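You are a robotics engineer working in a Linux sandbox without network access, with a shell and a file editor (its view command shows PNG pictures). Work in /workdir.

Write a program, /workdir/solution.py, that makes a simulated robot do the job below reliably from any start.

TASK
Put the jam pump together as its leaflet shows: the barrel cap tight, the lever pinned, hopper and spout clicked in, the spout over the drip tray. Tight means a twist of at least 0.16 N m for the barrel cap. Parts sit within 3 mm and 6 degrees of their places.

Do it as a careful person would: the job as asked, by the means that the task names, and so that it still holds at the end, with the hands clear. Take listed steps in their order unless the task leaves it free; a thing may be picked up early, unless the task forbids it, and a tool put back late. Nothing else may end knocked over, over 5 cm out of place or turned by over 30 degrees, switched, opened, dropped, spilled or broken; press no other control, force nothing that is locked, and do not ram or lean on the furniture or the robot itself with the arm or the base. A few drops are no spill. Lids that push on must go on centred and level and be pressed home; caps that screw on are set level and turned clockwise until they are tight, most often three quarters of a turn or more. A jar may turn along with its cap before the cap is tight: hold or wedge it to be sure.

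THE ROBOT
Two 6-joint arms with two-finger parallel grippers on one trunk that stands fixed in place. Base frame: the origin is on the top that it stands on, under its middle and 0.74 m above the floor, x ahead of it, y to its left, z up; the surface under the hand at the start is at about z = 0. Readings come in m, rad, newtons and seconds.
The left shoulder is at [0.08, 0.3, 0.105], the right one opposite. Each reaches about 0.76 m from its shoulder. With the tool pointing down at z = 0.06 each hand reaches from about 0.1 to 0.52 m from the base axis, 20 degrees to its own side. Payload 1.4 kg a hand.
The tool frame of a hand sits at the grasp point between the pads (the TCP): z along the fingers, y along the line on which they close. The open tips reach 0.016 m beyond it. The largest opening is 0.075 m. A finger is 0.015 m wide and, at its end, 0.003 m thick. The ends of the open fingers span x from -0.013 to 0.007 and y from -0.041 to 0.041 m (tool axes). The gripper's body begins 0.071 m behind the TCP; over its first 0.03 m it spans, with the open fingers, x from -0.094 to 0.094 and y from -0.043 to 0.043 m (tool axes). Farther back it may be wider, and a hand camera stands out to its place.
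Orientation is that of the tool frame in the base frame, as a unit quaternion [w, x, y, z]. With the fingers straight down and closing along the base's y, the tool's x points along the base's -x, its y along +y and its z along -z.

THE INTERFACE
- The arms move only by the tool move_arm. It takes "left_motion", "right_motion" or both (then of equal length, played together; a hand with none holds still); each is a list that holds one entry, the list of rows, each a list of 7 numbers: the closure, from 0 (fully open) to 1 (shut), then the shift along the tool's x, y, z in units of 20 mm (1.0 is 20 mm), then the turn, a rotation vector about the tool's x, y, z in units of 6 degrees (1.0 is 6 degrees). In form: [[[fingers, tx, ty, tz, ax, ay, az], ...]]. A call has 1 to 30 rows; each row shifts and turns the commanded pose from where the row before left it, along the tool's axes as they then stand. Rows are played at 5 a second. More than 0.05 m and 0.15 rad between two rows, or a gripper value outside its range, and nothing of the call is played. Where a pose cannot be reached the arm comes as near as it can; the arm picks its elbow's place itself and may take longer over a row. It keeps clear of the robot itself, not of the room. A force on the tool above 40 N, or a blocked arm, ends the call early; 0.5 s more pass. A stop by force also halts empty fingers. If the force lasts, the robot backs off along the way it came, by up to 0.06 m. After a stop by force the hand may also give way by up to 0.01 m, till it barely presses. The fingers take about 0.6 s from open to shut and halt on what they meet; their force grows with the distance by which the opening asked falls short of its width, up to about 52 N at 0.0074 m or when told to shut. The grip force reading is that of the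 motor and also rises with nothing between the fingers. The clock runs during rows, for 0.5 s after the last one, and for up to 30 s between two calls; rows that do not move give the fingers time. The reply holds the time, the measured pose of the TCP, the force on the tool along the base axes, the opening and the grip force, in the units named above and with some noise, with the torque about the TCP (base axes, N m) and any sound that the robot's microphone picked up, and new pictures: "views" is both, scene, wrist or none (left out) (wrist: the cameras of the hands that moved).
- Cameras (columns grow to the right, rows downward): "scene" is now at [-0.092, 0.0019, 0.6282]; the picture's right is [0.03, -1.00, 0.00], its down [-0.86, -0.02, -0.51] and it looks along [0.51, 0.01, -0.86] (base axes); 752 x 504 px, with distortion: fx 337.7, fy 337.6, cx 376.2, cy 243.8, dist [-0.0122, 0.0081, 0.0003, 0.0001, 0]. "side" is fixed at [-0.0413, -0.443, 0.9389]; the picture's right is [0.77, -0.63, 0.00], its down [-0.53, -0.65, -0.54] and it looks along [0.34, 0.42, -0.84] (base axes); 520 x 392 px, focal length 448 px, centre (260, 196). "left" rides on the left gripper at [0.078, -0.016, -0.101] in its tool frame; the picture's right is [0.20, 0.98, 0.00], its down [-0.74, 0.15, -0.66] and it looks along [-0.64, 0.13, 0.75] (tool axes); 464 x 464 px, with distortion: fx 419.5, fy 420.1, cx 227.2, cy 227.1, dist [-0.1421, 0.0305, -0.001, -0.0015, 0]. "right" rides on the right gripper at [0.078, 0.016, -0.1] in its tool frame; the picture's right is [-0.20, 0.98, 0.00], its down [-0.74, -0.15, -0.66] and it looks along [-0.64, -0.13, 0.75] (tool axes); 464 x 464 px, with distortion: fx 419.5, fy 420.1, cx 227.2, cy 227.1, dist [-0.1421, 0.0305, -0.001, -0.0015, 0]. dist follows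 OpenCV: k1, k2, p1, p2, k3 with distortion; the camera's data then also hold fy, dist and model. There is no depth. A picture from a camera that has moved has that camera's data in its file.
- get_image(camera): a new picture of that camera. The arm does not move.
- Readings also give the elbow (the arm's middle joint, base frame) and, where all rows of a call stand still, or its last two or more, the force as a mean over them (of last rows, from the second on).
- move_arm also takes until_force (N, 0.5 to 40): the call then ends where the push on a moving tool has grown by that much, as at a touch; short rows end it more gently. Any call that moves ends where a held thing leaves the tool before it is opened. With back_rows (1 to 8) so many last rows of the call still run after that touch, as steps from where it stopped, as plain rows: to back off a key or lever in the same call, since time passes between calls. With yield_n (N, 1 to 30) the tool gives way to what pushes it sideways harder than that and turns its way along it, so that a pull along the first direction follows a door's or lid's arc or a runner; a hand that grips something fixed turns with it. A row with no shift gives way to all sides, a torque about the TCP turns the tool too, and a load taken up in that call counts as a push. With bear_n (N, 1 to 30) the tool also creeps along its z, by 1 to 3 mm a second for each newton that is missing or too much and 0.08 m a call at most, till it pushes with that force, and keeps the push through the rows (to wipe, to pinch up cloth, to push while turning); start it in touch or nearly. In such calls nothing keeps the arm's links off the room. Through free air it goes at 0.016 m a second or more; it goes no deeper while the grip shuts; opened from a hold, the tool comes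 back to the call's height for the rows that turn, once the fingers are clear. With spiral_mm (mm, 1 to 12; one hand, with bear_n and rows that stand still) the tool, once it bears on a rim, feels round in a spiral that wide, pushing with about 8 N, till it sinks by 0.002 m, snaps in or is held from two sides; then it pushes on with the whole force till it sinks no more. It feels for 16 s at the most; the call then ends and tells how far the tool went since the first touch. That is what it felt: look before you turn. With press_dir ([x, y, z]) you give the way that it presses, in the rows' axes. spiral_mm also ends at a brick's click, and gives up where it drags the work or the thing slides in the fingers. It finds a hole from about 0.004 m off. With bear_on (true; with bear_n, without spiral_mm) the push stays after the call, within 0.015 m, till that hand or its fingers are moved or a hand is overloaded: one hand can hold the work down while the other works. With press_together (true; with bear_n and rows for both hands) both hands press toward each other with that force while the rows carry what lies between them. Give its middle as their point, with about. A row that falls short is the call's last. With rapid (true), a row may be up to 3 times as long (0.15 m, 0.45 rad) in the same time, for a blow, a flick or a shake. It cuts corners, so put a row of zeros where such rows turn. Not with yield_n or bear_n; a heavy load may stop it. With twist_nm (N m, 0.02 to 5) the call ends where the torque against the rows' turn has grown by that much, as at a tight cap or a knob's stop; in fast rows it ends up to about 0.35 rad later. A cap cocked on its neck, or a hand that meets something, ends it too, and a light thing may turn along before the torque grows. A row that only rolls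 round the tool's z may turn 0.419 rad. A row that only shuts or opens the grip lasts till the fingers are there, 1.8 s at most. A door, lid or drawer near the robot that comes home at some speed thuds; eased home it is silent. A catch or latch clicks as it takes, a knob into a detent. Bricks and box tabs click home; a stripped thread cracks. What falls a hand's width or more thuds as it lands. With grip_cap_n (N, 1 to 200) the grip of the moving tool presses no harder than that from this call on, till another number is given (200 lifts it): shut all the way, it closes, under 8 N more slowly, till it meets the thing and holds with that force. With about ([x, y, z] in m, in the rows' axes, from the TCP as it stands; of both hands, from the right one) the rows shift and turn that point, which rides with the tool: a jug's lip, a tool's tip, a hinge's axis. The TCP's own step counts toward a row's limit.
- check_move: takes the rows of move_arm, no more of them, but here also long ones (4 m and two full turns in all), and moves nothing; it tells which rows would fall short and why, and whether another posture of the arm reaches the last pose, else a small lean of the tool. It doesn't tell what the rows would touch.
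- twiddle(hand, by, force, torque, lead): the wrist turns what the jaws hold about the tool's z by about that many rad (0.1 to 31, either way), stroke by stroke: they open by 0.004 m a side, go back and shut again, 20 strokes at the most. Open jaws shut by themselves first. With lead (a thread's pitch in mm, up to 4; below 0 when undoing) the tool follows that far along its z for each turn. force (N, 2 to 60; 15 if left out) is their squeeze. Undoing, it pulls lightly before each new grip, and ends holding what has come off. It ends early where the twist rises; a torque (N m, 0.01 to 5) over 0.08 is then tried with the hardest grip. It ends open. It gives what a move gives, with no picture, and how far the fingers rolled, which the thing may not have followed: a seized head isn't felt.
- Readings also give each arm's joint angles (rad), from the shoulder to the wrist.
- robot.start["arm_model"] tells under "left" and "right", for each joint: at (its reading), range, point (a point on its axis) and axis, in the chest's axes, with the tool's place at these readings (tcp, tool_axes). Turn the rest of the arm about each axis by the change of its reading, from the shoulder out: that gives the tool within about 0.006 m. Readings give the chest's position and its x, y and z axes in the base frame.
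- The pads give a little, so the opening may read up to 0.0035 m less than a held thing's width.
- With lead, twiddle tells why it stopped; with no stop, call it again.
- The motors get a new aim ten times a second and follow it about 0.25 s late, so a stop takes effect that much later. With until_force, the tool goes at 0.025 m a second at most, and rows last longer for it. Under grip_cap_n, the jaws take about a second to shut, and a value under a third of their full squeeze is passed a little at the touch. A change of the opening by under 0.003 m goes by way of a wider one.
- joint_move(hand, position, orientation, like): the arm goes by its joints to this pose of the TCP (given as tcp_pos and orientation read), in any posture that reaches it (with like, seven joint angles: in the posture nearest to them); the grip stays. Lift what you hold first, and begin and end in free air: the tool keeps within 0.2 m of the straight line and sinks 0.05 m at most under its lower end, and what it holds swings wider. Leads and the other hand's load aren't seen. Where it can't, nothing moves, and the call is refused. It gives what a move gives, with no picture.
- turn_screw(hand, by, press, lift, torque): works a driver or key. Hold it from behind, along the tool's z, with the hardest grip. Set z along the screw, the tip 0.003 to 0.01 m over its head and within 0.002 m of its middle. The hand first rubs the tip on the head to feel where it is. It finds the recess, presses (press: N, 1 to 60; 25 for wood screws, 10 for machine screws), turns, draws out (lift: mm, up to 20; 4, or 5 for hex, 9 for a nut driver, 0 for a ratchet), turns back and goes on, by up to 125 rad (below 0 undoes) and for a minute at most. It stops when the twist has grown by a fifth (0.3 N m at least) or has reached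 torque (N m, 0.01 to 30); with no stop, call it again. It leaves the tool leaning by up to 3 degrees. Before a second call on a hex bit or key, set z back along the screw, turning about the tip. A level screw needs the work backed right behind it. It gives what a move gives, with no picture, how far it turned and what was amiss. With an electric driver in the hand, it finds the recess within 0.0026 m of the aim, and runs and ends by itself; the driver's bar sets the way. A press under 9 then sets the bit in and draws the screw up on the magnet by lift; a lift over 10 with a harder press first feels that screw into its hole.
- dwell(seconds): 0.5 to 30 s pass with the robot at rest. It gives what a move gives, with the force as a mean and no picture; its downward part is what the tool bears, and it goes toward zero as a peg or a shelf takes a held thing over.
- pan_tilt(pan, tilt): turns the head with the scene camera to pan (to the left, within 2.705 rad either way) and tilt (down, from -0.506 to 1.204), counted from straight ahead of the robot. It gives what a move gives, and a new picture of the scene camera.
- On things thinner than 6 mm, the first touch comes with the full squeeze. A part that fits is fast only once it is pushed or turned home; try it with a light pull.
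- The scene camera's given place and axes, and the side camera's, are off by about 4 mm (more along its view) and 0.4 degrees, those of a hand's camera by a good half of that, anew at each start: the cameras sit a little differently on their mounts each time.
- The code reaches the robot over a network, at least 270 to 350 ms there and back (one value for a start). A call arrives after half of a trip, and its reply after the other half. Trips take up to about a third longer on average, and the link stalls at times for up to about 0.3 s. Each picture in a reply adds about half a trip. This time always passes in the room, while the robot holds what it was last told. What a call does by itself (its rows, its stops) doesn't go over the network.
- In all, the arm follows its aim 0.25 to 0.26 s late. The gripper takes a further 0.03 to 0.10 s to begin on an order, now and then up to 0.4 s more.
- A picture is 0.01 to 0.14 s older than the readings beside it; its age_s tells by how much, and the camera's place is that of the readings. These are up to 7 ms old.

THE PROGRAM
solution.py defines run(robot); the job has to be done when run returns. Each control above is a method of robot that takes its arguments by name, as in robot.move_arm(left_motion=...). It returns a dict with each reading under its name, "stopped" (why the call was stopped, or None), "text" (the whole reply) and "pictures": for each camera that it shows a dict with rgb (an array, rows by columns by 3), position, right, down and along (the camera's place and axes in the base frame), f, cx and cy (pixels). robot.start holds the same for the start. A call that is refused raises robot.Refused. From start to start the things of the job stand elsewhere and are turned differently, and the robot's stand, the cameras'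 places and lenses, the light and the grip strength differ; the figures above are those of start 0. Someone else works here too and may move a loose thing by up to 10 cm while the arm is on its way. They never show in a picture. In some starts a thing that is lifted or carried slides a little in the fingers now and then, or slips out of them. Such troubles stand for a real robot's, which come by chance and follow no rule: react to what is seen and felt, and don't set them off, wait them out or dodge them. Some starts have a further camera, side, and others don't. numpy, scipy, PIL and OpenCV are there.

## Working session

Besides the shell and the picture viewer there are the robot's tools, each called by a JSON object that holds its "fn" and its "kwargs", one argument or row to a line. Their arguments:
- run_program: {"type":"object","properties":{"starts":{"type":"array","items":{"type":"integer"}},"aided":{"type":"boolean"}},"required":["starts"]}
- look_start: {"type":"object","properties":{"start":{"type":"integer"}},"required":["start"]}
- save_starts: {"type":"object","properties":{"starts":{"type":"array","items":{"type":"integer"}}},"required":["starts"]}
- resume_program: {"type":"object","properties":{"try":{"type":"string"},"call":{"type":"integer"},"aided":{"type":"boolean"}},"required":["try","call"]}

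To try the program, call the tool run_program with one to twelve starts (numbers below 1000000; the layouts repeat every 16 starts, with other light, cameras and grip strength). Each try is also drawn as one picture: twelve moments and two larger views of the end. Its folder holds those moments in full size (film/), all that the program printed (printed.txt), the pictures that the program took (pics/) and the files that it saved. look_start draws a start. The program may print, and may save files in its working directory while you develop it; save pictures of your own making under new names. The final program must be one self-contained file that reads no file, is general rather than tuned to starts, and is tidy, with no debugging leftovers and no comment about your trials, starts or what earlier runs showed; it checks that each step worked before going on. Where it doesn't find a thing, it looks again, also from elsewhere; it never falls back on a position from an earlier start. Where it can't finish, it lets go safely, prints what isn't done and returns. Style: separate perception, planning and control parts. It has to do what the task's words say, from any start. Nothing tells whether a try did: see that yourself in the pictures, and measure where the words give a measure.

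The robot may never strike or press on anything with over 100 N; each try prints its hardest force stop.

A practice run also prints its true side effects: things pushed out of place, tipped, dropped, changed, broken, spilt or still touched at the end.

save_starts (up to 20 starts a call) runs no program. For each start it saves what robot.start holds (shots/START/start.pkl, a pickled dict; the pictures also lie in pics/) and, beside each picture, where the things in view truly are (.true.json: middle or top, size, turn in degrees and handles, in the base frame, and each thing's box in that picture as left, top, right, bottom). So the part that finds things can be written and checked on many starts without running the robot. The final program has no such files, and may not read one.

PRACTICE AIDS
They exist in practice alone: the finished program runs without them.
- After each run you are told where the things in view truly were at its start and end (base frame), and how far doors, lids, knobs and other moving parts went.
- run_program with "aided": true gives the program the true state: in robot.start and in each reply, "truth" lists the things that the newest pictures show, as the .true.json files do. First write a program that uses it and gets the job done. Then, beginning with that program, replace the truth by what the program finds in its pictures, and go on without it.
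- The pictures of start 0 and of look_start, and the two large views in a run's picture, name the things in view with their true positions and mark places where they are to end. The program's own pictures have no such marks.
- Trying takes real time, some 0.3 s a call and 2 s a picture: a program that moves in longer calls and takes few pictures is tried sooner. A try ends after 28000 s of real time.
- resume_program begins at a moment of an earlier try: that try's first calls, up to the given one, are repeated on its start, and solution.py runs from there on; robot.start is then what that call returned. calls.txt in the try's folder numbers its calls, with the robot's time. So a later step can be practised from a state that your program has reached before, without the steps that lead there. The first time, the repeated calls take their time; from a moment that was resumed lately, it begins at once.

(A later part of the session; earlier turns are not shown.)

```bash
cd /workdir && cat src/24_body.py src/30_edges.py src/32_belief.py
```

```text
# ======================================================================================
# The robot's body as spheres (written in mm)
# ======================================================================================

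CAMERA_MOUNT = {"left": exp6(np.array([0.0781, -0.0161, -0.1006, -0.5994, -0.4877, 1.304])),
                "right": exp6(np.array([0.0781, 0.0163, -0.0996, -0.514, -0.633, 1.6898]))}
FULL_OPENING = 0.075
FINGER_SLICES = ((16, -7.5, 6.5, 2.1), (0, -19.5, 7.4, 4.3), (-14, -30, 8, 6.3), (-32, -43, 8.5, 13.5),
                 (-52, -60, 9, 21.5), (-62, -68, 9, 25))  # z, back and front x, and thickness at the front


def _chain(link, a, b, radius, count, spreads=0):
    return [(link, *point, radius, spreads) for point in np.linspace(a, b, count)]


def _arm_spheres(hand):
    """Rows of link, centre, radius and the share of the opening by which the sphere moves along y."""
    rows = []
    for sign in (-1, 1):
        for z, back, front, thick in FINGER_SLICES:
            rows += _chain(6, (front - thick / 2, sign * thick / 2, z - (thick / 2 if z > 0 else 0)),
                           (back + thick / 4, sign * thick / 4, z - (thick / 2 if z > 0 else 0)), thick / 2, 3, sign / 2)
        rows += _chain(6, (-10, sign * 22, -66), (-60, sign * 22, -66), 9, 3, sign / 2)
    fingers = len(rows)
    for y in (-33, 0, 33):
        rows += _chain(6, (-8, y, -80), (-78, y, -80), 15, 4)
    rows += _chain(6, (-44, 0, -105), (-44, 0, -180), 32, 4) + _chain(6, (-84, 0, -100), (-84, 0, -100), 19, 1)
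    rows += _chain(6, (0, 0, -118), (60, 12 * SIDE[hand], -120), 11, 4)
    rows += _chain(6, (84, 16 * SIDE[hand], -107), (84, 16 * SIDE[hand], -107), 19, 1)
    hand_end = len(rows)
    for angle in np.arange(6) * math.pi / 3:
        rows += _chain(3, (-78, 18 * math.cos(angle), 74 + 18 * math.sin(angle)), (0, 0, 0), 15, 1)
    rows += _chain(3, (-50, 0, 74), (-40, 0, 30), 36, 2) + _chain(3, (0, 0, 0), (0, 0, 0), 38, 1)
    rows += _chain(2, (-60, 0, 210), (-60, 0, 100), 33, 4)
    forearm_end = len(rows)
    rows += _chain(2, (-55, 0, 55), (0, 0, 0), 48, 3) + _chain(1, (0, 0, 215), (0, 0, 45), 37, 6)
    rows += _chain(0, (20, 0, 105), (10, 0, 70), 46, 2) + _chain(0, (0, 0, 30), (0, 0, 30), 46, 1)
    rows = np.array(rows)
    return rows[:, 0].astype(int), rows[:, 1:4] * MM, rows[:, 4] * MM, rows[:, 5], (fingers, hand_end, forearm_end)


ARM_SPHERES = {hand: _arm_spheres(hand) for hand in HANDS}
FINGERS_END, HAND_END, FOREARM_END = ARM_SPHERES["left"][4]
SPHERE_RADII = ARM_SPHERES["left"][2]
OUTER_SPHERES = np.r_[0:FINGERS_END:7, FINGERS_END:HAND_END]


def arm_spheres(hand, frames, opening):
    """Centres (..., spheres, 3) for link frames (..., 7, 4, 4)."""
    links, centres, _, spreads, _ = ARM_SPHERES[hand]
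    centres = centres + np.outer(spreads * opening, EY)
    out = np.empty(frames.shape[:-3] + centres.shape)
    for link in np.unique(links):
        frame = frames[..., link, :, :]
        out[..., links == link, :] = centres[links == link] @ frame[..., :3, :3].swapaxes(-1, -2) + frame[..., None, :3, 3]
    return out


def stand_shape():
    """The head's mast and the plates that the arms stand on."""
    s = Shape()
    s.cylinder((0, 0, 0), (0, 0, 75), 47)
    s.cylinder((0, 0, 60), (-140, 0, 560), 24)
    s.cylinder((-130, 0, 540), (-130, 0, 700), 75)
    for y in (-300, 300):
        s.box(22, 100, y - 102, y + 102, 0, 8)
    return s


STAND = stand_shape()


# ======================================================================================
# Perception, part 1: pictures, and fitting shapes to their edges
# ======================================================================================

MAP_BORDER = 110


class Picture:
    """One picture with its lens and the camera's place as the robot reads it."""

    def __init__(self, data, camera=None):
        self.camera = camera
        self.rgb = np.asarray(data["rgb"])[..., :3]
        self.height, self.width = self.rgb.shape[:2]
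        self.focal = np.array([data["f"], data.get("fy", data["f"])])
        self.centre = np.array([data["cx"], data["cy"]])
        self.dist = np.array(data.get("dist", np.zeros(5)), float)
        axes = np.array([data["right"], data["down"], data["along"]]).T
        self.frame = pose(data["position"], Rotation.from_matrix(axes).as_matrix())
        self.blocked = np.zeros(self.rgb.shape[:2], bool)
        self.tone = cv2.GaussianBlur(np.log(self.rgb.astype(np.float32) + 22), (0, 0), 0.7)
        self._edge_maps = None

    def project(self, points):
        """Pixels of points that are given in the camera's axes."""
        depth = np.maximum(points[..., 2], 1e-3)
        x, y = np.clip(points[..., 0] / depth, -1.5, 1.5), np.clip(points[..., 1] / depth, -1.5, 1.5)
        k1, k2, p1, p2, _ = self.dist
        r2 = x * x + y * y
        gain = 1 + r2 * (k1 + k2 * r2)
        return np.stack([x * gain + 2 * p1 * x * y + p2 * (r2 + 2 * x * x),
                         y * gain + p1 * (r2 + 2 * y * y) + 2 * p2 * x * y], -1) * self.focal + self.centre

    def rays(self, pixels):
        """Directions, in the camera's axes, of pixels."""
        matrix = np.array([[self.focal[0], 0, self.centre[0]], [0, self.focal[1], self.centre[1]], [0, 0, 1]])
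        flat = cv2.undistortPoints(np.asarray(pixels, float).reshape(-1, 1, 2), matrix, self.dist)[:, 0]
        return np.c_[flat, np.ones(len(flat))]

    def shows(self, pixels, border=3):
        """Which pixels lie in the picture and are not covered by the hand."""
        size = np.array([self.width, self.height])
        inside = ((pixels >= border) & (pixels <= size - 1 - border)).all(-1)
        index = np.clip(np.rint(pixels).astype(int), 0, size - 1)
        return inside & ~self.blocked[index[..., 1], index[..., 0]]

    def edge_maps(self):
        """Edge strength, from 0 to 1, across each of eight directions, with an empty border."""
        if self._edge_maps is None:
            gx = cv2.Sobel(self.tone, cv2.CV_32F, 1, 0, scale=0.125)
            gy = cv2.Sobel(self.tone, cv2.CV_32F, 0, 1, scale=0.125)
            xx, yy, xy = (gx * gx).mean(2), (gy * gy).mean(2), (gx * gy).mean(2)
            size = strength(np.sqrt(xx + yy)) * ~self.blocked
            maps = []
            for angle in np.arange(8) * math.pi / 8:
                c, s = math.cos(angle), math.sin(angle)
                share = (c * c * xx + 2 * c * s * xy + s * s * yy) / (xx + yy + 1e-9)
                maps.append((size * share ** 3).astype(np.float32))
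            self._edge_maps = np.pad(maps, ((0, 0), (MAP_BORDER, MAP_BORDER), (MAP_BORDER, MAP_BORDER)))
        return self._edge_maps


def strength(gradient):
    return gradient ** 2 / (gradient ** 2 + 0.022 ** 2)


def seen_edges(picture, shape, placed, others=()):
    """The shape's visible edge points, with their pixels and normals, when it is placed so in the camera's axes."""
    back = inv(placed)
    points, tangents = shape.edges_from(back[:3, 3])
    local = apply(placed, points)
    pixels = picture.project(local)
    ahead = picture.project(apply(placed, points + 1e-4 * tangents)) - pixels
    length = np.linalg.norm(ahead, axis=1)
    keep = picture.shows(pixels) & (local[:, 2] > 0.02) & (length * local[:, 2] > 0.2e-4 * picture.focal[0])
    keep[keep] = ~shape.hides(points[keep], back[:3, 3], -0.5 * MM)
    for other, other_placed, grow in others:
        other_back = inv(other_placed)
        keep[keep] = ~other.hides(apply(other_back, local[keep]), other_back[:3, 3], grow)
    normals = np.c_[-ahead[keep, 1], ahead[keep, 0]] / length[keep, None]
    return points[keep], pixels[keep], normals, keep


def nearest_edges(picture, pixels, normals, sigma):
    """For each pixel the offset along its normal to the likeliest edge, and that edge's weight."""
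    steps = np.arange(-math.ceil(5 * sigma) - 3, math.ceil(5 * sigma) + 4) * 0.5
    profile = 0
    for slide in (-1.2, 0.0, 1.2):
        base = pixels + slide * np.c_[normals[:, 1], -normals[:, 0]]
        grid = (base[:, None] + steps[None, :, None] * normals[:, None]).astype(np.float32)
        profile = profile + cv2.remap(picture.tone, grid, None, cv2.INTER_LINEAR, borderMode=cv2.BORDER_REPLICATE)
    slope = np.sqrt(((profile[:, 3:] - profile[:, :-3]) ** 2).mean(2)) / 4.5
    steps = steps[:-3] + 0.75
    before, here, after = slope[:, :-2], slope[:, 1:-1], slope[:, 2:]
    offset = steps[1:-1] + 0.25 * (before - after) / np.minimum(before - 2 * here + after, -1e-9)
    weight = np.where((here >= before) & (here > after), strength(here) * np.exp(-0.5 * (offset / sigma) ** 2), 0)
    best = weight.argmax(1)
    rows = np.arange(len(pixels))
    found = weight[rows, best] > 0
    return np.where(found, offset[rows, best], 0), weight[rows, best]


def edge_jacobian(picture, placed, points, normals):
    """How far each edge pixel moves along its normal for a small motion of the shape in its own axes."""
    local = apply(placed, points)
    pixels = picture.project(local)
    slope = np.stack([((picture.project(local + 1e-5 * axis) - pixels) * normals).sum(1) for axis in np.eye(3)], 1)
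    slope = slope @ placed[:3, :3] / 1e-5
    return np.c_[slope, np.cross(points, slope)]


class Fit:
    """A shape's pose in the camera's axes, what the picture tells about it, and how well the edges agree."""

    def __init__(self, placed, information, support, count):
        self.placed, self.information, self.support, self.count = placed, information, support, count
        self.surprise = 0.0


def refine(picture, shape, start, expected, covariance, others=(), sigmas=(3, 3, 2, 2, 1.4, 1.0, 1.0)):
    """Pulls the shape onto the edges near start, held back by a prior on its pose."""
    placed, prior = start, np.linalg.inv(covariance)
    information, support, count = np.zeros((6, 6)), 0.0, 0
    for sigma in sigmas:
        points, pixels, normals, _ = seen_edges(picture, shape, placed, others)
        count = len(points)
        if count < 8:
            return Fit(placed, np.zeros((6, 6)), 0.0, count)
        offset, weight = nearest_edges(picture, pixels, normals, sigma)
        jacobian = edge_jacobian(picture, placed, points, normals)
        weighted = jacobian.T * weight / (1.0 + count / 150)
        information = weighted @ jacobian
        step = np.linalg.solve(information + prior, weighted @ offset + prior @ log6(inv(placed) @ expected))
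        placed, support = placed @ exp6(step), weight.mean()
    return Fit(placed, information, support, count)


def best_shifts(picture, shape, placed, reach, others=(), count=3):
    """The best (score, pose) when the shape's outline is slid over the picture by up to reach pixels."""
    points, pixels, normals, _ = seen_edges(picture, shape, placed, others)
    if len(points) < 8:
        return []
    pick = np.linspace(0, len(points) - 1, min(len(points), 300)).astype(int)
    maps = picture.edge_maps()
    bins = np.rint(np.arctan2(normals[pick, 1], normals[pick, 0]) * 8 / math.pi).astype(int) % 8
    score = np.zeros((2 * reach + 1, 2 * reach + 1), np.float32)
    for b, (x, y) in zip(bins, np.rint(pixels[pick]).astype(int) + MAP_BORDER - reach):
        score += maps[b, y:y + 2 * reach + 1, x:x + 2 * reach + 1]
    score = cv2.GaussianBlur(score / len(pick), (0, 0), 1.0)
    rows, columns = np.nonzero(score == ndimage.maximum_filter(score, 7))
    middle = apply(placed, points.mean(0))
    pixel, out = picture.project(middle), []
    for k in np.argsort(-score[rows, columns])[:count]:
        ray = picture.rays(pixel + (columns[k] - reach, rows[k] - reach))[0]
        out.append((float(score[rows[k], columns[k]]), shifted(placed, ray * middle[2] - middle)))
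    return out


def start_poses(picture, shape, expected, covariance, others):
    """Poses that cover the ways in which the outline may be deformed, and how far it may be shifted in pixels."""
    points, pixels, _, _ = seen_edges(picture, shape, expected, others)
    if len(points) < 8:
        return [], 0
    root = np.linalg.cholesky(covariance)
    moved = np.array([picture.project(apply(expected @ exp6(column), points)) - pixels for column in root.T])
    slide = moved.mean(1)
    ways, sizes, _ = np.linalg.svd((moved - slide[:, None]).reshape(6, -1) / math.sqrt(len(points)), full_matrices=False)
    counts = np.minimum(np.floor(sizes[:3] / 1.1), (3, 2, 1))
    grid = itertools.product(*(np.arange(-n, n + 1) * 2.6 / (n + 0.5) for n in counts))
    reach = min(MAP_BORDER, int(3.2 * np.linalg.norm(slide, 2)) + 5)
    return [expected @ exp6(root @ ways[:, :3] @ np.array(g)) for g in grid], reach


def locate(picture, shape, expected, covariance, others=()):
    """The best fit of a shape whose pose in the camera's axes is roughly known; None if it is out of view."""
    starts, reach = start_poses(picture, shape, expected, covariance, others)
    if not starts:
        return None
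    found = sorted((hit for start in starts for hit in best_shifts(picture, shape, start, reach, others)),
                   key=lambda hit: -hit[0])
    prior = np.linalg.inv(covariance)
    fits = [refine(picture, shape, start, expected, covariance, others)
            for start in [expected] + [placed for _, placed in found[:3]]]
    most = max(fit.count for fit in fits) + 1
    for fit in fits:
        offset = log6(inv(expected) @ fit.placed)
        fit.surprise = math.sqrt(offset @ prior @ offset)
    return max(fits, key=lambda fit: fit.support * (fit.count / most) ** 0.3 - 0.004 * fit.surprise ** 2)


# ======================================================================================
# Perception, part 2: a Kalman filter over the arms' errors, the cameras' mounts and the things' poses
# ======================================================================================

OFFSET, SLOP, FLEX, ROOT = slice(0, 6), slice(6, 12), slice(12, 18), slice(18, 24)
SLOP_SPREAD = np.array([0.13, 0.07, 0.09, 0.1, 0.1, 0.12]) * DEG


def on_table(shift, angle):
    """Covariance of a thing that stands on the table, from mm and degrees."""
    return spread(np.array([shift, shift, 0.15]), np.array([0.05, 0.05, angle]))


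class ArmModel:
    """Where an arm truly is for given joint readings."""

    def __init__(self, hand, errors):
        self.hand, self.offsets, self.flex = hand, errors[OFFSET] + errors[SLOP], errors[FLEX]
        foot = pose(arm_root(hand))
        self.root = foot @ exp6(errors[ROOT]) @ inv(foot)

    def torques(self, q):
        return gravity_torques(self.hand, link_frames(self.hand, q))

    def frames(self, q, load=0.0):
        return self.root @ link_frames(self.hand, q + self.offsets + self.flex * (self.torques(q) + load))

    def tool(self, q, load=0.0):
        return self.frames(q, load)[..., 6, :, :]

    def joints(self, tool, load=0.0):
        """The readings that put the tool at these true poses; NaN where there are none."""
        q = inverse(self.hand, inv(self.root) @ tool) - self.offsets
        return q - self.flex * (self.torques(q) + load)


def arm_prior(hand):
    """Mean and covariance of an arm's errors; in a usual posture they nearly cancel at the fingertips."""
    mean = np.zeros(24)
    mean[FLEX] = np.array([0, 0.035, 0.08, 0.4, 0.7, 0]) * DEG
    root = np.diag(np.r_[np.array([0.8, 0.8, 1.3, 3.2, 1.8, 2.6]) * DEG, SLOP_SPREAD,
                         np.array([0.01, 0.025, 0.06, 0.15, 0.3, 0.01]) * DEG,
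                         np.array([5, 5, 4]) * MM, np.array([0.5, 0.6, 0.02]) * DEG])
    frames = link_frames(hand, np.array([0.3, 0.45, 1.45, 1.2, 0, 0]))
    root[18:21, OFFSET] = -arm_jacobian(hand, frames, frames[6, :3, 3])[:3] @ root[OFFSET, OFFSET]
    return mean, root @ root.T


class Belief:
    """Each thing hangs on a parent: the room (None), a hand or another thing."""

    def __init__(self):
        self.mean, self.covariance = np.zeros(0), np.zeros((0, 0))
        self.slots, self.parents, self.nominal = {}, {}, {}
        self.joints = {}
        for hand in HANDS:
            self._reset(hand, *arm_prior(hand))
            self.put(hand + " camera", hand, CAMERA_MOUNT[hand], spread(np.array([1.8, 1.8, 2.5]), 0.25))
        self.put("head", None, pose(), spread(0.01, 0.001))
        self.put("scene camera", "head", pose(), spread(np.array([3.5, 3.5, 5]), 0.4))

    def _reset(self, name, mean, covariance):
        if name not in self.slots:
            self.slots[name] = slice(len(self.mean), len(self.mean) + len(mean))
            self.mean, self.covariance = np.r_[self.mean, mean], np.pad(self.covariance, (0, len(mean)))
        slot = self.slots[name]
        self.covariance[slot], self.covariance[:, slot] = 0, 0
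        self.mean[slot], self.covariance[slot, slot] = mean, covariance

    def put(self, name, parent, frame, covariance):
        self._reset(name, np.zeros(6), covariance)
        self.parents[name], self.nominal[name] = parent, frame

    def forget(self, name):
        self.parents.pop(name, None)

    def loosen(self, name, covariance):
        self.covariance[self.slots[name], self.slots[name]] += covariance

    def things(self):
        return [name for name in SHAPES if name in self.parents]

    def arm(self, hand):
        return ArmModel(hand, self.mean[self.slots[hand]].copy())

    def read(self, hand, q):
        """Takes new joint readings; the joints' play is drawn anew as far as they have moved."""
        moved = np.abs(q - self.joints.get(hand, q)).max()
        self.joints[hand] = q
        if moved > 0.2 * DEG:
            kept = 0.9 * math.exp(-moved / 0.5)
            index = np.arange(len(self.mean))[self.slots[hand]][SLOP]
            self.mean[index] *= kept
            self.covariance[index] *= kept
            self.covariance[:, index] *= kept
            self.covariance[index, index] += (1 - kept ** 2) * SLOP_SPREAD ** 2

    def local(self, name):
        return self.nominal[name] @ exp6(self.mean[self.slots[name]])

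    def where(self, name):
        if name is None:
            return pose()
        if name in HANDS:
            return self.arm(name).tool(self.joints[name])
        return self.where(self.parents[name]) @ self.local(name)

    def _linearise(self, name, joints):
        """A pose in the room, and its small motion in the room's axes for a change of the state."""
        if name is None:
            return pose(), np.zeros((6, len(self.mean)))
        if name in HANDS:
            model, jacobian = self.arm(name), np.zeros((6, len(self.mean)))
            frames = model.frames(joints[name])
            twists = arm_jacobian(name, frames, np.zeros(3))
            jacobian[:, self.slots[name]] = np.c_[twists, twists, twists * model.torques(joints[name]),
                                                  adjoint(pose(arm_root(name)))]
            return frames[6], jacobian
        parent, jacobian = self._linearise(self.parents[name], joints)
        frame = parent @ self.local(name)
        jacobian[:, self.slots[name]] += adjoint(frame)
        return frame, jacobian

    def relative(self, viewer, name, joints=None):
        """A thing's pose as seen from a viewer, and its small motion in its own axes for a change of the state."""
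        joints = {**self.joints, **(joints or {})}
        (eye, eye_jacobian), (frame, jacobian) = self._linearise(viewer, joints), self._linearise(name, joints)
        return inv(eye) @ frame, adjoint(inv(frame)) @ (jacobian - eye_jacobian)

    def expect(self, viewer, name, joints=None):
        placed, jacobian = self.relative(viewer, name, joints)
        return placed, jacobian @ self.covariance @ jacobian.T

    def update(self, camera, name, fit, floor):
        """Takes in a fit that was made with this belief, widened by floor, as its prior."""
        before = self.mean.copy()
        for _ in range(3):
            placed, jacobian = self.relative(camera, name)
            cross = self.covariance @ jacobian.T
            expected = jacobian @ cross + floor
            surprise = log6(inv(placed) @ fit.placed) + jacobian @ (self.mean - before)
            self.mean = before + cross @ np.linalg.solve(expected, surprise)
        shrink = cross @ np.linalg.solve(fit.information @ expected + np.eye(6), fit.information) @ cross.T
        self.covariance -= (shrink + shrink.T) / 2
```

```bash
cd /workdir && cat src/34_tracking.py src/40_room.py src/42_steps.py
```

```text
# ======================================================================================
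# Perception, part 3: following known things in new pictures
# ======================================================================================

LEAST_SUPPORT = 0.56


def finger_shape():
    """The sharp edges of the open fingers, as the hand's own camera sees them."""
    s = Shape(1.5)
    for sign in (-1, 1):
        inner = sign * FULL_OPENING / 2 / MM
        tip, knee = (6.35, inner + 2.07 * sign, 16), (8.06, inner + 6.24 * sign, -13.95)
        s.line(tip, knee, trim=2)
        s.line(knee, (9, inner + 20.95 * sign, -51.55), trim=4)
        s.line(tip, (6.35, inner, 16), trim=0.3)
        s.line((6.35, inner, 16), (-7.56, inner, 16), trim=1.5)
        s.line((-7.56, inner, 16), (-42, inner + 0.6 * sign, -30.7), trim=3)
    return s


def gripper_mask(picture, mount, opening, margin=4):
    """The pixels of a wrist picture that the fingers and their rail cover."""
    pieces = [np.array([(x, y, z) for x, z in ((12, -61), (12, -75), (-3, -61)) for y in np.linspace(-70, 70, 15)])]
    for sign in (-1, 1):
        slices = [np.array([(x, sign * (opening / 2 / MM + y), z)
                            for x, y in ((back, 0), (front, 0), (front, thick), (back, 0.3 * thick))])
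                  for z, back, front, thick in FINGER_SLICES]
        pieces += [np.r_[a, b] for a, b in zip(slices, slices[1:])]
    mask = np.zeros(picture.rgb.shape[:2], np.uint8)
    for piece in pieces:
        corners = np.rint(picture.project(apply(inv(mount), piece * MM))).astype(np.int32)
        cv2.fillConvexPoly(mask, cv2.convexHull(corners), 1)
    return cv2.dilate(mask, cv2.getStructuringElement(cv2.MORPH_ELLIPSE, (2 * margin + 1, 2 * margin + 1))) > 0


def arm_mask(picture, camera, centres):
    """The pixels that an arm's spheres cover."""
    mask = np.zeros(picture.rgb.shape[:2], np.uint8)
    local = apply(inv(camera), centres)
    for centre, pixel, radius in zip(local, picture.project(local), SPHERE_RADII):
        if centre[2] > 0.05 and np.abs(centre[:2]).max() < 1.5 * centre[2]:
            size = (radius + 4 * MM) * picture.focal[0] * np.linalg.norm(centre) / centre[2] ** 2
            cv2.circle(mask, tuple(int(v) for v in pixel), int(size) + 1, 1, -1)
    return mask > 0


def fit_floor(placed):
    """What a fit may be off by, however many edges agree: mostly along the line of sight."""
    sight = np.r_[inv(placed)[:3, 3], 0, 0, 0] * 0.003
    return spread(0.2, 0.12) + np.outer(sight, sight)


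class Tracker:
    """Fits shapes to pictures where the belief expects them, and hands good fits back to it."""

    def __init__(self, belief):
        self.belief = belief

    def occluders(self, camera, name, placed):
        """The things that may stand between the camera and the named one."""
        back, out = inv(self.belief.where(camera)), []
        middle, radius = self._ball(name, placed)
        for other in self.belief.things():
            other_placed = back @ self.belief.where(other)
            other_middle, other_radius = self._ball(other, other_placed)
            share = np.clip(other_middle @ middle / (middle @ middle), 0, 1)
            if other != name and np.linalg.norm(other_middle - share * middle) < other_radius + share * radius:
                out.append((SHAPES[other], other_placed, -MM if self.belief.parents[name] == other else MM))
        return out

    @staticmethod
    def _ball(name, placed):
        low, high = SHAPES[name].bounds
        return apply(placed, (low + high) / 2), np.linalg.norm(high - low) / 2

    def fit(self, picture, name):
        expected, covariance = self.belief.expect(picture.camera, name)
        return locate(picture, SHAPES[name], expected, covariance + fit_floor(expected),
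                      self.occluders(picture.camera, name, expected))

    def follow(self, picture, name, least_points=25, least_support=LEAST_SUPPORT):
        """Returns the fit if the picture shows the thing about where it is believed to be."""
        fit = self.fit(picture, name)
        if fit is None or fit.count < least_points or fit.support < least_support or fit.surprise > 5.5:
            return None
        self.belief.update(picture.camera, name, fit, fit_floor(fit.placed))
        return fit

    def follow_all(self, picture, but=()):
        """Follows the other things that are well in view and not yet well known."""
        for name in self.belief.things():
            expected, covariance = self.belief.expect(picture.camera, name)
            middle, _ = self._ball(name, expected)
            if name not in but and 0.05 < middle[2] < 0.45 and picture.shows(picture.project(middle)) \
                    and np.trace(covariance[:3, :3]) > (0.8 * MM) ** 2:
                self.follow(picture, name, least_points=40, least_support=0.62)

    def follow_fingers(self, picture, hand):
        """Finds how the camera sits on its mount from a picture of the fully open fingers."""
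        picture.blocked = np.zeros_like(picture.blocked)
        expected, covariance = self.belief.expect(picture.camera, hand)
        floor = spread(0.3, 0.3)
        fit = locate(picture, finger_shape(), expected, covariance + floor)
        if fit and fit.support > LEAST_SUPPORT and fit.surprise < 4.5:
            self.belief.update(picture.camera, hand, fit, floor)


# ======================================================================================
# Planning, part 1: clearances and paths
# ======================================================================================

FAR = 0.095
TRAVEL_CLEARANCE = np.array([0.022, 0.028, 0.02])  # fingers and load, rest of the arm, the robot itself
PARKED = np.array([0.0, -0.5, 1.3, 1.05, 0.0, 0.0])


def surroundings_shape():
    """What bounds the bench, in the leaflet's frame: the wall behind it and the next bench's board."""
    s = Shape()
    s.box(186, 400, -1500, 1500, 0, 1500)
    s.solids.append((False, pose((0.051, 0.9, 0.1325), rot(EY * math.atan2(97, 263))), np.array([0.003, 0.5, 0.141])))
    return s


def side_wall_shape():
    """The limit of the bench to the right of the pump."""
    s = Shape()
    s.box(-1000, 1000, -900, -585, 0, 1500)
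    return s


SURROUNDINGS, SIDE_WALL = surroundings_shape(), side_wall_shape()


def resting_arm_shape(frames):
    s = Shape()
    shoulder, elbow, wrist, hand, tip = (frames[k, :3, 3] / MM for k in (1, 2, 3, 5, 6))
    for a, b, radius in ((shoulder * (1, 1, 0), shoulder + 50 * EZ, 60), (shoulder, elbow, 55), (elbow, wrist, 75),
                         (wrist, hand, 90), (hand, tip, 115)):
        s.cylinder(a - 25 * unit(b - a), b + 25 * unit(b - a), radius)
    return s


class Room:
    """A snapshot of everything that one arm has to keep clear of."""

    def __init__(self, belief, hand, clutter, other_posture=None):
        self.hand, self.model, self.bodies = hand, belief.arm(hand), {}
        other_posture = belief.joints[OTHER[hand]] if other_posture is None else other_posture
        self.add("other arm", resting_arm_shape(belief.arm(OTHER[hand]).frames(other_posture)), pose())
        self.add("stand", STAND, pose())
        for name in belief.things():
            if belief.parents[name] != hand:
                self.add(name, SHAPES[name], belief.where(name))
        if "leaflet" in self.bodies:
            self.add("surroundings", SURROUNDINGS, belief.where("leaflet"))
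        if "base" in self.bodies:
            self.add("side wall", SIDE_WALL, pose(belief.where("base")[:3, 3]))
        for k, (shape, frame) in enumerate(clutter):
            self.add(k, shape, frame)

    def add(self, name, shape, frame):
        corners = apply(frame, list(itertools.product(*np.transpose(shape.bounds))))
        self.bodies[name] = shape, inv(frame), corners.min(0) - FAR, corners.max(0) + FAR

    def distance(self, points, skip=()):
        """How far points (..., 3) are from the nearest body, up to FAR."""
        flat = points.reshape(-1, 3)
        out, (x, y, z) = np.full(len(flat), FAR), np.ascontiguousarray(flat.T)
        for name, (shape, back, low, high) in self.bodies.items():
            near = np.flatnonzero((z < high[2]) & (y > low[1]) & (y < high[1]) & (x > low[0]) & (x < high[0]))
            if len(near) and name not in skip:
                out[near] = np.minimum(out[near], shape.distance(apply(back, flat[near])))
        return out.reshape(points.shape[:-1])

    def own_clearance(self, q, opening):
        """The gap between the hand and the robot's own body, as the robot reckons it."""
        frames = link_frames(self.hand, q)
        centres = arm_spheres(self.hand, frames, opening)
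        hand, lower = centres[:, OUTER_SPHERES], centres[:, FOREARM_END:]
        gaps = np.linalg.norm(hand[:, :, None] - lower[:, None], axis=-1) - SPHERE_RADII[FOREARM_END:]
        to_stand = STAND.distance(centres[:, FINGERS_END:FOREARM_END].reshape(-1, 3)).reshape(len(q), -1)
        swing = np.c_[np.cos(q[:, 0]), np.sin(SIDE[self.hand] * q[:, 0])]
        wrist_out = ((frames[:, 5, :2, 3] - arm_root(self.hand)[:2]) * swing).sum(1)
        return np.min([(gaps.min(2) - SPHERE_RADII[OUTER_SPHERES]).min(1), wrist_out - 0.025,
                       (to_stand - SPHERE_RADII[FINGERS_END:FOREARM_END]).min(1)], 0)

    def clearances(self, q, opening, load=None, skip=(), low=False):
        """For each posture the gaps left to the fingers and their load, to the rest of the arm, and to the robot.

        load holds points in the tool frame. With low, the fingers may come down to the table and touch what is
        named in skip.
        """
        frames = self.model.frames(q)
        centres = arm_spheres(self.hand, frames, opening)
        tips, radii = centres[:, :FINGERS_END], SPHERE_RADII[:FINGERS_END]
        if load is not None:
            carried = load @ frames[:, 6, :3, :3].swapaxes(1, 2) + frames[:, 6, None, :3, 3]
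            tips, radii = np.concatenate([tips, carried], 1), np.r_[radii, np.zeros(len(load))]
        fingers = self.distance(tips, skip) if low else np.minimum(self.distance(tips, skip), tips[..., 2])
        rest = centres[:, FINGERS_END:-3]
        rest = np.minimum(self.distance(rest, ("stand",)), rest[..., 2]) - SPHERE_RADII[FINGERS_END:-3]
        return np.c_[(fingers - radii).min(1), rest.min(1), self.own_clearance(q, opening)]


def sweep(hand, a, b, step):
    """Postures from a to b, such that no part of the hand moves much more than step between two of them."""
    probes = arm_spheres(hand, link_frames(hand, np.linspace(a, b, 9)), 0.0)[:, OUTER_SPHERES]
    length = np.linalg.norm(np.diff(probes, axis=0), axis=-1).max() * 8
    return np.linspace(a, b, int(length / step) + 2)


class PathFinder:
    """Straight joint moves from one posture to another; the ends may be tighter than the way between them."""

    WEIGHTS = np.array([1.0, 1.0, 1.0, 0.6, 0.5, 0.3])

    def __init__(self, room, start, goal, opening, load):
        self.room, self.opening, self.load = room, opening, load
        self.ends = np.array([start, goal])
        self.end_places = self._places(self.ends)
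        self.end_gaps = room.clearances(self.ends, opening, load)
        self.random = np.random.default_rng(0)

    def _places(self, q):
        return arm_spheres(self.room.hand, link_frames(self.room.hand, q), 0.0)[:, OUTER_SPHERES]

    def _fine(self, q):
        away = np.linalg.norm(self._places(q)[:, None] - self.end_places, axis=-1).max(-1)
        needed = np.minimum((self.end_gaps - 3 * MM + 0.12 * away[..., None]).min(1), TRAVEL_CLEARANCE)
        return (self.room.clearances(q, self.opening, self.load) >= needed).all(1)

    def _free(self, a, b):
        q = sweep(self.room.hand, a, b, 0.015)
        return self._fine(q[::4]).all() and self._fine(q).all()

    def _length(self, a, b):
        return np.linalg.norm((a - b) * self.WEIGHTS, axis=-1)

    def _waypoints(self, scatter):
        """Free postures round the way, with the arm more or less drawn up."""
        share, raised = self.random.uniform(0, 1, (2, 120, 1))
        share = np.clip(2 * share - 0.5, 0, 1)
        q = self.ends[0] + share * (self.ends[1] - self.ends[0])
        q[:, 1:4] += raised ** 2 * (PARKED[1:4] - q[:, 1:4])
        q += self.random.normal(size=q.shape) * scatter * self.random.uniform(0, 1, (len(q), 1)) / self.WEIGHTS ** 0.5
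        q = q[joint_margin(q) > 0.08]
        return q[self._fine(q)] if len(q) else q

    def find(self):
        """The waypoints after the start, or None: the shortest way through a lazily checked road map."""
        nodes, state = self.ends, np.zeros((2, 2))
        for scatter in (0.15, 0.3, 0.5, 0.8, None):
            for _ in range(60):
                lengths = self._length(nodes[:, None], nodes[None])
                costs = np.where(state < 0, 0, lengths + np.where(state > 0, 0.1, 0.3 + 0.3 * lengths))
                before = csgraph.dijkstra(costs, indices=1, return_predecessors=True)[1]
                way = [0]
                while way[-1] not in (1, -9999):
                    way.append(before[way[-1]])
                if way[-1] != 1:
                    break
                for a, b in zip(way, way[1:]):
                    if state[a, b] == 0:
                        state[a, b] = state[b, a] = 1 if self._free(nodes[a], nodes[b]) else -1
                    if state[a, b] < 0:
                        break
                else:
                    return list(nodes[way[1:]])
            if scatter:
                nodes = np.r_[nodes, self._waypoints(scatter)]
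                state = np.pad(state, (0, len(nodes) - len(state)))
        return None


# ======================================================================================
# Planning, part 2: the leaflet's steps, and the grasps that serve for them
# ======================================================================================

DOWN = np.diag([-1.0, 1.0, -1.0])
PITCHES = np.arange(-20, 46, 5) * DEG
STANDOFF = 0.045


def turns_about(axis, point=(0, 0, 0), count=24):
    middle = pose(np.array(point) * MM)
    return np.array([middle @ turn(axis, 2 * math.pi * k / count) @ inv(middle) for k in range(count)])


ROUND, HALF_TURN, FIXED = turns_about(EZ), turns_about(EZ, count=2), turns_about(EZ, count=1)
ANY_WAY = np.array([spin @ pose(8 * MM * EZ) @ turn(EY, 20 * DEG - pitch) @ pose(-8 * MM * EZ)
                    for spin in ROUND for pitch in PITCHES])


def grasps(point, floor, azimuths=(0,), pitches=PITCHES, worth=1.0):
    """Tool poses in a part's frame, with their worth: the fingers point at point and end at the height floor."""
    out = []
    for azimuth, pitch in itertools.product(azimuths, pitches):
        axes = rot(EZ * azimuth * DEG) @ rot(-EY * pitch) @ DOWN
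        height = floor + 16 * math.cos(pitch) + 7 * abs(math.sin(pitch))
        out.append((pose((point + axes[:, 2] * (height - point[2]) / axes[2, 2]) * MM, axes), worth))
    return out


def seat(place, height):
    return pose(np.array([*place, height]) * MM)


@dataclasses.dataclass
class Step:
    """How one part is held and where it goes; lengths in m, forces in N."""
    name: str
    goal: np.ndarray           # its pose in the base's frame
    entry: float               # how far before the goal it is still free of the pump
    grasps: list
    width: float               # its width between the pads
    turns: np.ndarray          # the turns that leave it as it lies
    goal_turns: np.ndarray     # the turns that it may have at the goal
    squeeze: float = 20.0
    push: float = 5.0
    spare: float = 0.024       # how much wider than the part the fingers come down
    way: tuple = (0, 0, -1)    # the direction in which it goes in
    tip: tuple = (0, 0, 0)     # the point of it that meets the pump
    hollow: float = 0.0        # how far the fingers follow it into an opening

    @property
    def loose(self):
        return self.width + (0.004 if self.hollow else 0.009)


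LEVER_GRASPS = [grasp for x, worth in ((-55, 1.0), (-85, 0.7), (-30, 0.7), (-118, 0.45))
                for grasp in grasps((x, 0, 10), 3, (0, 180), worth=worth)]
STEPS = [
    Step("tray", seat(TRAY_BAY, 10), 0.012, grasps((0, 47.6, 11), 5, (0, 180)) + grasps((25.6, 0, 11), 5, (90, -90)),
         0.0012, HALF_TURN, HALF_TURN, spare=0.016),
    Step("ball", seat(NECK, 84), 0.016, grasps((0, 0, 8), 2.2, pitches=[20 * DEG]), 0.016, ANY_WAY, ANY_WAY,
         squeeze=10, push=0, hollow=0.009),
    Step("cage", seat(NECK, 85.5), 0.011, grasps((0, 0, 22), 12), 0.0118, ROUND, ROUND),
    Step("piston", seat(BARREL, 59), 0.057, grasps((0, 0, 70), 59), 0.0099, ROUND, ROUND, squeeze=30, push=10),
    Step("cap", seat(BARREL, 97), 0.036, grasps((0, 0, 10), 3), 0.0494, ROUND, ROUND),
    Step("lever", seat(HINGE, 139.4), 0.030, LEVER_GRASPS, 0.0117, FIXED, FIXED, squeeze=35, tip=(-0.01, 0, 0)),
    Step("pin", seat((HINGE[0], -65.8), HINGE_HEIGHT - 9.5), 0.038, grasps((0, -13, 9.5), 2.5, (90, -90)), 0.0205,
         FIXED, turns_about(EY, (0, 0, 9.5), 36), squeeze=30, push=14, way=(0, 1, 0), tip=(0, 0.02, 0.0095)),
    Step("spout", seat(SOCKET, 59.5), 0.019, grasps((0, 0, 30), 19, (0, 15, -15, 180, 165, -165)), 0.0218, FIXED, FIXED,
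         squeeze=45, push=30),
    Step("hopper", seat(NECK, 76.1), 0.020, grasps((0, 45, 96), 86, (0, 180)), 0.0042, ROUND, ROUND, squeeze=52, push=25,
         spare=0.014),
    Step("lid", seat(NECK, 172.6), 0.012, grasps((0, 0, 28), 17), 0.0214, ROUND, ROUND, squeeze=25, push=10),
]
STEP = {step.name: step for step in STEPS}
```

```bash
cd /workdir && cat src/44_planner.py src/50_arms.py
```

```text
# ======================================================================================
# Planning, part 3: choosing hands, grasps, resting places and views
# ======================================================================================

def lines(tools, direction, distances):
    """Poses (tools, distances, 4, 4) that lie so far along a direction from each tool pose."""
    out = np.repeat(tools[:, None], len(distances), 1)
    out[..., :3, 3] += np.outer(distances, direction)
    return out


def leaned(tools, lean, opening):
    """The tool poses tipped sideways about the fingertips, and raised so that the lower tip is as high as before."""
    out = tools.copy()
    for tool, result in zip(tools, out) if lean else ():
        tips = pose(apply(tool, 0.011 * EZ))
        result[:] = tips @ turn(unit(np.cross(tool[:3, 1], EZ)), lean) @ inv(tips) @ tool
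        result[2, 3] += max(0.0, opening / 2 * abs(math.sin(lean)) - MM)
    return out


def together(first, second):
    """The rating of two moves that both have to work."""
    worse = np.minimum(first, second)
    return worse + 0.08 * np.where(worse > 0, np.maximum(first, second), 0)


@dataclasses.dataclass
class Move:
    """One hand takes a part and carries it to the pump, or to a resting place on the table."""
    name: str
    rating: float = -9.0
    hand: str = None
    turn: np.ndarray = None     # the turn of the part's frame in which the grasp is given
    grasp: np.ndarray = None
    opening: float = 0.0
    lean: float = 0.0
    rest: np.ndarray = None

    def tool(self, lying):
        return leaned((lying @ self.turn @ self.grasp)[None], self.lean, self.opening)[0]


class GraspRater:
    """Rates ways of taking and placing a part with one hand; a rating above 0 is feasible, above 1 easy."""

    LEAST = np.array([0.0005, 0.006, 0.014])
    AMPLE = np.array([0.008, 0.026, 0.035])

    def __init__(self, room, step):
        self.room, self.step = room, step

    def rate(self, line, opening):
        q = self.room.model.joints(line)
        rating = np.full(len(line), -9.0)
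        margin = (joint_margin(q).min(1) - 0.06) / 0.3
        able = margin > 0
        if able.any():
            gaps = self.room.clearances(q[able].reshape(-1, 6), opening, skip=(self.step.name,), low=True)
            gaps = gaps.reshape(able.sum(), -1, 3).min(1)
            shares = np.minimum(np.c_[(gaps - self.LEAST) / (self.AMPLE - self.LEAST), margin[able]], 1)
            ease = shares.mean(1) - 0.15 * np.abs(q[able, 0, 4:]).sum(1) - 0.5 * np.abs(line[able, 0, 2, 2] + 0.92)
            rating[able] = shares.min(1) * (1 + 0.5 * np.maximum(ease, 0))
        return rating

    def _best(self, frame, turns, grasps, rate):
        """For each grasp its best rating over the part's turns, and that turn."""
        tools, worths = zip(*(grasps or self.step.grasps))
        ratings = rate((frame @ turns[None] @ np.array(tools)[:, None]).reshape(-1, 4, 4)).reshape(len(tools), -1)
        return np.minimum(ratings.max(1), ratings.max(1) * worths), turns[ratings.argmax(1)]

    def picks(self, lying, opening, lean=0.0, grasps=None):
        return self._best(lying, self.step.turns, grasps, lambda tools: self.rate(
            lines(leaned(tools, lean, opening), EZ, (0, 0.015, 0.03, STANDOFF)), opening))

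    def places(self, base, grasps=None):
        step = self.step
        back = step.hollow + np.array([0, 0.3, 0.6, 1.0]) * (step.entry + 0.03)
        return self._best(base @ step.goal, step.goal_turns, grasps, lambda tools: self.rate(
            lines(tools, -base[:3, :3] @ step.way, back), step.loose))


class Planner:
    """Decides on the next move toward a step, from what is believed about the room."""

    def __init__(self, belief):
        self.belief, self.clutter, self.random = belief, [], np.random.default_rng(0)

    def room(self, hand, without=(), other_parked=False):
        room = Room(self.belief, hand, self.clutter, PARKED if other_parked else None)
        for name in without:
            room.bodies.pop(name, None)
        return room

    def _raters(self, step, without=()):
        return {hand: GraspRater(self.room(hand, without, True), step) for hand in HANDS}

    def _takes(self, step, without=()):
        """Rows of each grasp's rating and turn, with hand, opening and lean; awkward ones only where needed."""
        lying, raters, out = self.belief.where(step.name), self._raters(step, without), []
        wide, narrow = min(step.width + step.spare, FULL_OPENING), step.width + 0.014
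        for opening, lean, worth in ((wide, 0, 1.0), (narrow, 0, 0.8), (narrow, 9, 0.7), (narrow, -9, 0.7)):
            if not out or max(row[0].max() for row in out) < worth:
                for hand in HANDS:
                    ratings, turns = raters[hand].picks(lying, opening, lean * DEG)
                    out.append((np.minimum(ratings, worth * ratings), turns, hand, opening, lean * DEG))
        return sorted(out, key=lambda row: -row[0].max())

    @staticmethod
    def _choose(step, takes, onward, rest=None):
        """The best of the takes, given for each hand how well each grasp serves afterwards."""
        best = Move(step.name)
        for ratings, turns, hand, opening, lean in takes:
            ratings = together(ratings, onward[hand])
            k = ratings.argmax()
            if ratings[k] > best.rating:
                best = Move(step.name, ratings[k], hand, turns[k], step.grasps[k][0], opening, lean, rest)
        return best

    def resting_places(self, step, hand, away_from=None):
        """Free spots on the table, the roomiest and handiest first."""
        room = self.room(hand, (step.name, "other arm"))
        spots = np.array([(x, y, 0.012) for x in np.arange(0.13, 0.48, 0.02) for y in np.arange(-0.56, 0.57, 0.02)])
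        low, high = SHAPES[step.name].bounds
        free = room.distance(spots) - min(0.04, (high - low)[:2].min() / 2)
        reach = np.array([np.linalg.norm(spots - arm_root(h), axis=1) for h in (hand, OTHER[hand])])
        score = np.minimum(free, 0.06) - 0.3 * np.abs(reach[0] - 0.32) - 0.1 * np.abs(reach[1] - 0.32)
        if away_from is not None:
            score -= np.linalg.norm(spots - away_from, axis=1) < 0.2
        middle = pose(-(low + high) / 2 * (1, 1, 0))
        for _ in range(8):
            x, y, _ = spot = spots[score.argmax()]
            score[np.linalg.norm(spots - spot, axis=1) < 0.06] = -9
            for yaw in np.arange(1 if len(step.turns) > 2 else 12 // len(step.turns)) * math.pi / 6:
                frame = flat_pose(x, y, yaw) @ middle
                if room.distance(apply(frame, SHAPES[step.name].cloud)).min() > 0.022:
                    yield frame

    def _by_way_of_table(self, step, takes, away_from=None):
        """The best move to a resting place from which the part can go to the pump."""
        raters, best = self._raters(step, (step.name,)), Move(step.name)
        places = {hand: raters[hand].places(self.belief.where("base"))[0] for hand in HANDS}
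        wide = min(step.width + step.spare, FULL_OPENING)
        for rest in self.resting_places(step, takes[0][2], away_from):
            there = {hand: raters[hand].picks(rest, wide)[0] for hand in HANDS}
            move = self._choose(step, takes, there, rest)
            move.rating = float(together(move.rating, max(together(there[h], places[h]).max() for h in HANDS)))
            best = max(best, move, key=lambda option: option.rating)
            if best.rating > min(takes[0][0].max(), 1.2) + 0.1:
                break
        return best

    def next_move(self, step):
        """The part goes straight to the pump if it can, else by way of the table, or what blocks it is moved."""
        takes, raters = self._takes(step), self._raters(step, (step.name,))
        best = self._choose(step, takes, {h: raters[h].places(self.belief.where("base"))[0] for h in HANDS})
        if best.rating < 0.45:
            resting = self._by_way_of_table(step, takes)
            best = resting if resting.rating > best.rating + 0.25 or best.rating <= 0 else best
        reach, here = takes[0][0].max(), self.belief.where(step.name)[:3, 3]
        if reach < 0.25:
            for other in self.belief.things():
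                if other in STEP and other != step.name and self.belief.parents[other] is None \
                        and np.linalg.norm(self.belief.where(other)[:3, 3] - here) < 0.2 \
                        and self._takes(step, (other,))[0][0].max() > max(reach, 0) + 0.25:
                    aside = self._by_way_of_table(STEP[other], self._takes(STEP[other]), here)
                    if aside.rating > 0.2:
                        return aside
        return best

    def views(self, hand, target, nearest, farthest, clearance=0.04, opening=FULL_OPENING):
        """Free postures in which the hand's camera looks at a point from such a distance."""
        room, cameras = self.room(hand), []
        heading = math.atan2(*(target - arm_root(hand))[1::-1])
        for distance, elevation, side, roll, nod in self.random.uniform(
                (nearest, 0.3, -1.8, -1.2, 0.0), (farthest, 1.5, 1.8, 1.2, 0.25), (1500, 5)):
            axes = rot(EZ * (heading + side)) @ rot(EY * (elevation + math.pi / 2))
            cameras.append(pose(target - distance * axes[:, 2], axes @ rot(EZ * (math.pi / 2 + roll)) @ rot(-EX * nod)))
        q = room.model.joints(np.array(cameras) @ inv(self.belief.local(hand + " camera")))
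        q = q[joint_margin(q) > 0.12]
        return q[(room.clearances(q, opening) > (clearance, clearance, 0.022)).all(1)] if len(q) else q


# ======================================================================================
# Control, part 1: moving the soft arms
# ======================================================================================

ROW_SHIFT, ROW_TURN, MOST_ROWS = 0.02, 6 * DEG, 30
PLAY = np.array([0.17, 0.25, 0.35, 0.2, 0.2, 0.18]) * DEG


class Trouble(Exception):
    """A move did not go as planned; the step is begun again from a fresh look."""


def joints_of(reply, hand):
    return np.delete(reply[hand + "_joint angles"], 2) - np.array([0, 0, 0, 0, math.pi / 2, 0])


def eased(count):
    """Shares of a way that start and end gently."""
    share = np.arange(1, count + 1) / count
    return share - 0.7 * np.sin(2 * math.pi * share) / (2 * math.pi)


class Lag:
    """Learns by how much each joint stays behind its aim: a sag, and a play that depends on the direction."""

    def __init__(self):
        self.mean = np.c_[np.zeros(6), PLAY]
        self.covariance = np.array([np.diag([0.1 * DEG, 0.3 * play]) ** 2 for play in PLAY])

    def lead(self, direction):
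        return self.mean[:, 0] + self.mean[:, 1] * direction

    def unsettle(self, amount):
        self.covariance[:, 0, 0] += amount ** 2

    def learn(self, direction, behind):
        for joint in np.flatnonzero(direction):
            row = np.array([1.0, direction[joint]])
            cross = self.covariance[joint] @ row
            gain = cross / (row @ cross + (0.06 * DEG) ** 2)
            self.mean[joint] += gain * np.clip(behind[joint] - row @ self.mean[joint], -DEG, DEG)
            self.covariance[joint] -= np.outer(gain, cross)
        self.mean[:, 1] = np.clip(self.mean[:, 1], 0.2 * PLAY, 2.5 * PLAY)
        self.covariance += np.diag([0.03 * DEG, 0.01 * DEG]) ** 2


class Arm:
    """One arm: keeps track of the commanded pose and turns joint aims into rows."""

    def __init__(self, link, hand):
        self.link, self.belief, self.hand = link, link.belief, hand
        self.aim, self.closure, self.lag = self.q.copy(), 0.0, Lag()

    @property
    def q(self):
        return self.belief.joints[self.hand]

    @property
    def model(self):
        return self.belief.arm(self.hand)

    @property
    def tool(self):
        return self.belief.where(self.hand)

    @property
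    def width(self):
        return self.link.reply[self.hand + "_width"]

    def _steps(self, aims):
        poses = forward(self.hand, np.array([self.aim, *aims]))
        return np.array([log6(inv(a) @ b) for a, b in zip(poses, poses[1:])])

    def play(self, aims, **options):
        """Plays one row for each aim; returns why it stopped early, or None."""
        for first in range(0, len(aims), MOST_ROWS):
            part = aims[first:first + MOST_ROWS]
            steps = self._steps(part) / np.repeat([ROW_SHIFT, ROW_TURN], 3)
            rows = [[self.closure, *map(float, step)] for step in steps]
            reply = self.link.call("move_arm", **{self.hand + "_motion": [rows]}, **options)
            self.aim = part[-1].copy()
            if reply["stopped"] or "out of reach" in reply["text"]:
                self.aim = self.q.copy()
                return reply["stopped"] or "out of reach"
        return None

    def move(self, aims):
        """Plays the aims, with further rows where they lie too far apart."""
        steps, fine = self._steps(aims), []
        for a, b, step in zip([self.aim, *aims], aims, steps):
            count = 1 + int(max(np.linalg.norm(step[:3]) / 0.045, np.linalg.norm(step[3:]) / 0.135))
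            fine += list(np.linspace(a, b, count + 1)[1:])
        stop = self.play(fine)
        if stop:
            raise Trouble(f"the {self.hand} arm was stopped: {stop}")

    def follow(self, waypoints):
        for goal in waypoints:
            steps = self._steps(np.linspace(self.aim, goal, 11)[1:])
            size = np.maximum(np.linalg.norm(steps[:, :3], axis=1) / 0.026, np.linalg.norm(steps[:, 3:], axis=1) / 0.08)
            start, end = self.aim, goal + self.lag.lead(0)
            self.move([start + share * (end - start) for share in eased(int(size.sum()) + 2)])
        self.lag.unsettle(0.08 * DEG)

    def _leads(self, goals):
        """Aims that take the joints through these readings in spite of their play, and each joint's last direction."""
        reached, lead, direction, aims = self.q, self.aim - self.q, np.zeros(6), []
        lead = np.clip(lead, self.lag.lead(-1), self.lag.lead(1))
        for goal in goals:
            moves = np.abs(goal - reached) > 0.045 * DEG
            direction = np.where(moves, np.sign(goal - reached), direction)
            reached, lead = np.where(moves, goal, reached), np.where(moves, self.lag.lead(direction), lead)
            aims.append(reached + lead)
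        return aims, direction

    def _joints(self, tools, load=0.0):
        q = self.model.joints(np.array(tools), load)
        if joint_margin(q).min() < 0.01:
            raise Trouble(f"the {self.hand} arm does not reach")
        return q

    def glide(self, tool, step=0.008):
        """Moves the tool along a straight line to a true pose, in free air."""
        distance, angle = gap(self.tool, tool)
        shares = eased(1 + int(max(distance / step, angle / 0.04)))
        aims, direction = self._leads(self._joints([blend(self.tool, tool, share) for share in shares]))
        before = self.q
        self.move(aims + aims[-1:])
        self.lag.learn(direction * (np.abs(self.q - before) < 6 * DEG), self.aim - self.q)

    def settle(self, tool, point=np.zeros(3), tolerance=0.45 * MM):
        """Glides till a point, given in the tool frame, is where the pose puts it."""
        for _ in range(5):
            if np.linalg.norm(apply(self.tool, point) - apply(tool, point)) < tolerance and gap(self.tool, tool)[1] < 0.01:
                return
            self.glide(tool)

    def bear(self, tool, point, force):
        """Aims at a pose while pushing with a force at a point of the tool frame; returns the pose that it gets to."""
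        frames = self.model.frames(self.q)
        load = arm_jacobian(self.hand, frames, apply(frames[6], point))[:3].T @ force
        goal = self._joints([tool], -load)[0]
        direction = np.sign(goal - self.q) * (np.abs(goal - self.q) > 0.045 * DEG)
        aim = goal + self.lag.lead(direction) + load / STIFFNESS
        count = 1 + int(np.abs(aim - self.aim).max() / 0.03)
        self.move(list(np.linspace(self.aim, aim, count + 1)[1:]))
        return self.model.tool(self.q, -load)

    def relax(self):
        """Takes the strain out of the arm where it stands."""
        for _ in range(3):
            rest = self.q + self.lag.lead(0)
            if (np.abs(self.aim - rest) < 1.3 * PLAY).all():
                return
            self.move(list(np.linspace(self.aim, rest, 2 + int(np.abs(self.aim - rest).max() / 0.03))[1:]))

    def open(self, width):
        self.closure = float(np.clip(1 - width / FULL_OPENING, 0, 1))
        self.play([self.aim] * 2)
        self.lag.unsettle(0.05 * DEG)

    def shut(self, force):
        self.closure = 1.0
        self.play([self.aim] * 4, grip_cap_n=float(force))
        self.lag.unsettle(0.3 * DEG)
        return self.width

    def look(self):
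        """A picture from the hand's camera, taken at rest, with the fingers masked."""
        self.play([self.aim], views="wrist")
        picture = Picture(self.link.reply["pictures"][self.hand], self.hand + " camera")
        picture.blocked = gripper_mask(picture, self.belief.local(picture.camera), self.width)
        return picture


class Link:
    """Passes calls on to the robot and hands the readings to the belief."""

    def __init__(self, robot, belief):
        self.robot, self.belief, self.clicks = robot, belief, 0
        self._take(robot.start)
        self.arms = {hand: Arm(self, hand) for hand in HANDS}

    def _take(self, reply):
        self.reply = reply
        self.clicks += "click" in reply["text"]
        for hand in HANDS:
            self.belief.read(hand, joints_of(reply, hand))

    def call(self, control, **arguments):
        self._take(getattr(self.robot, control)(**arguments))
        return self.reply
```

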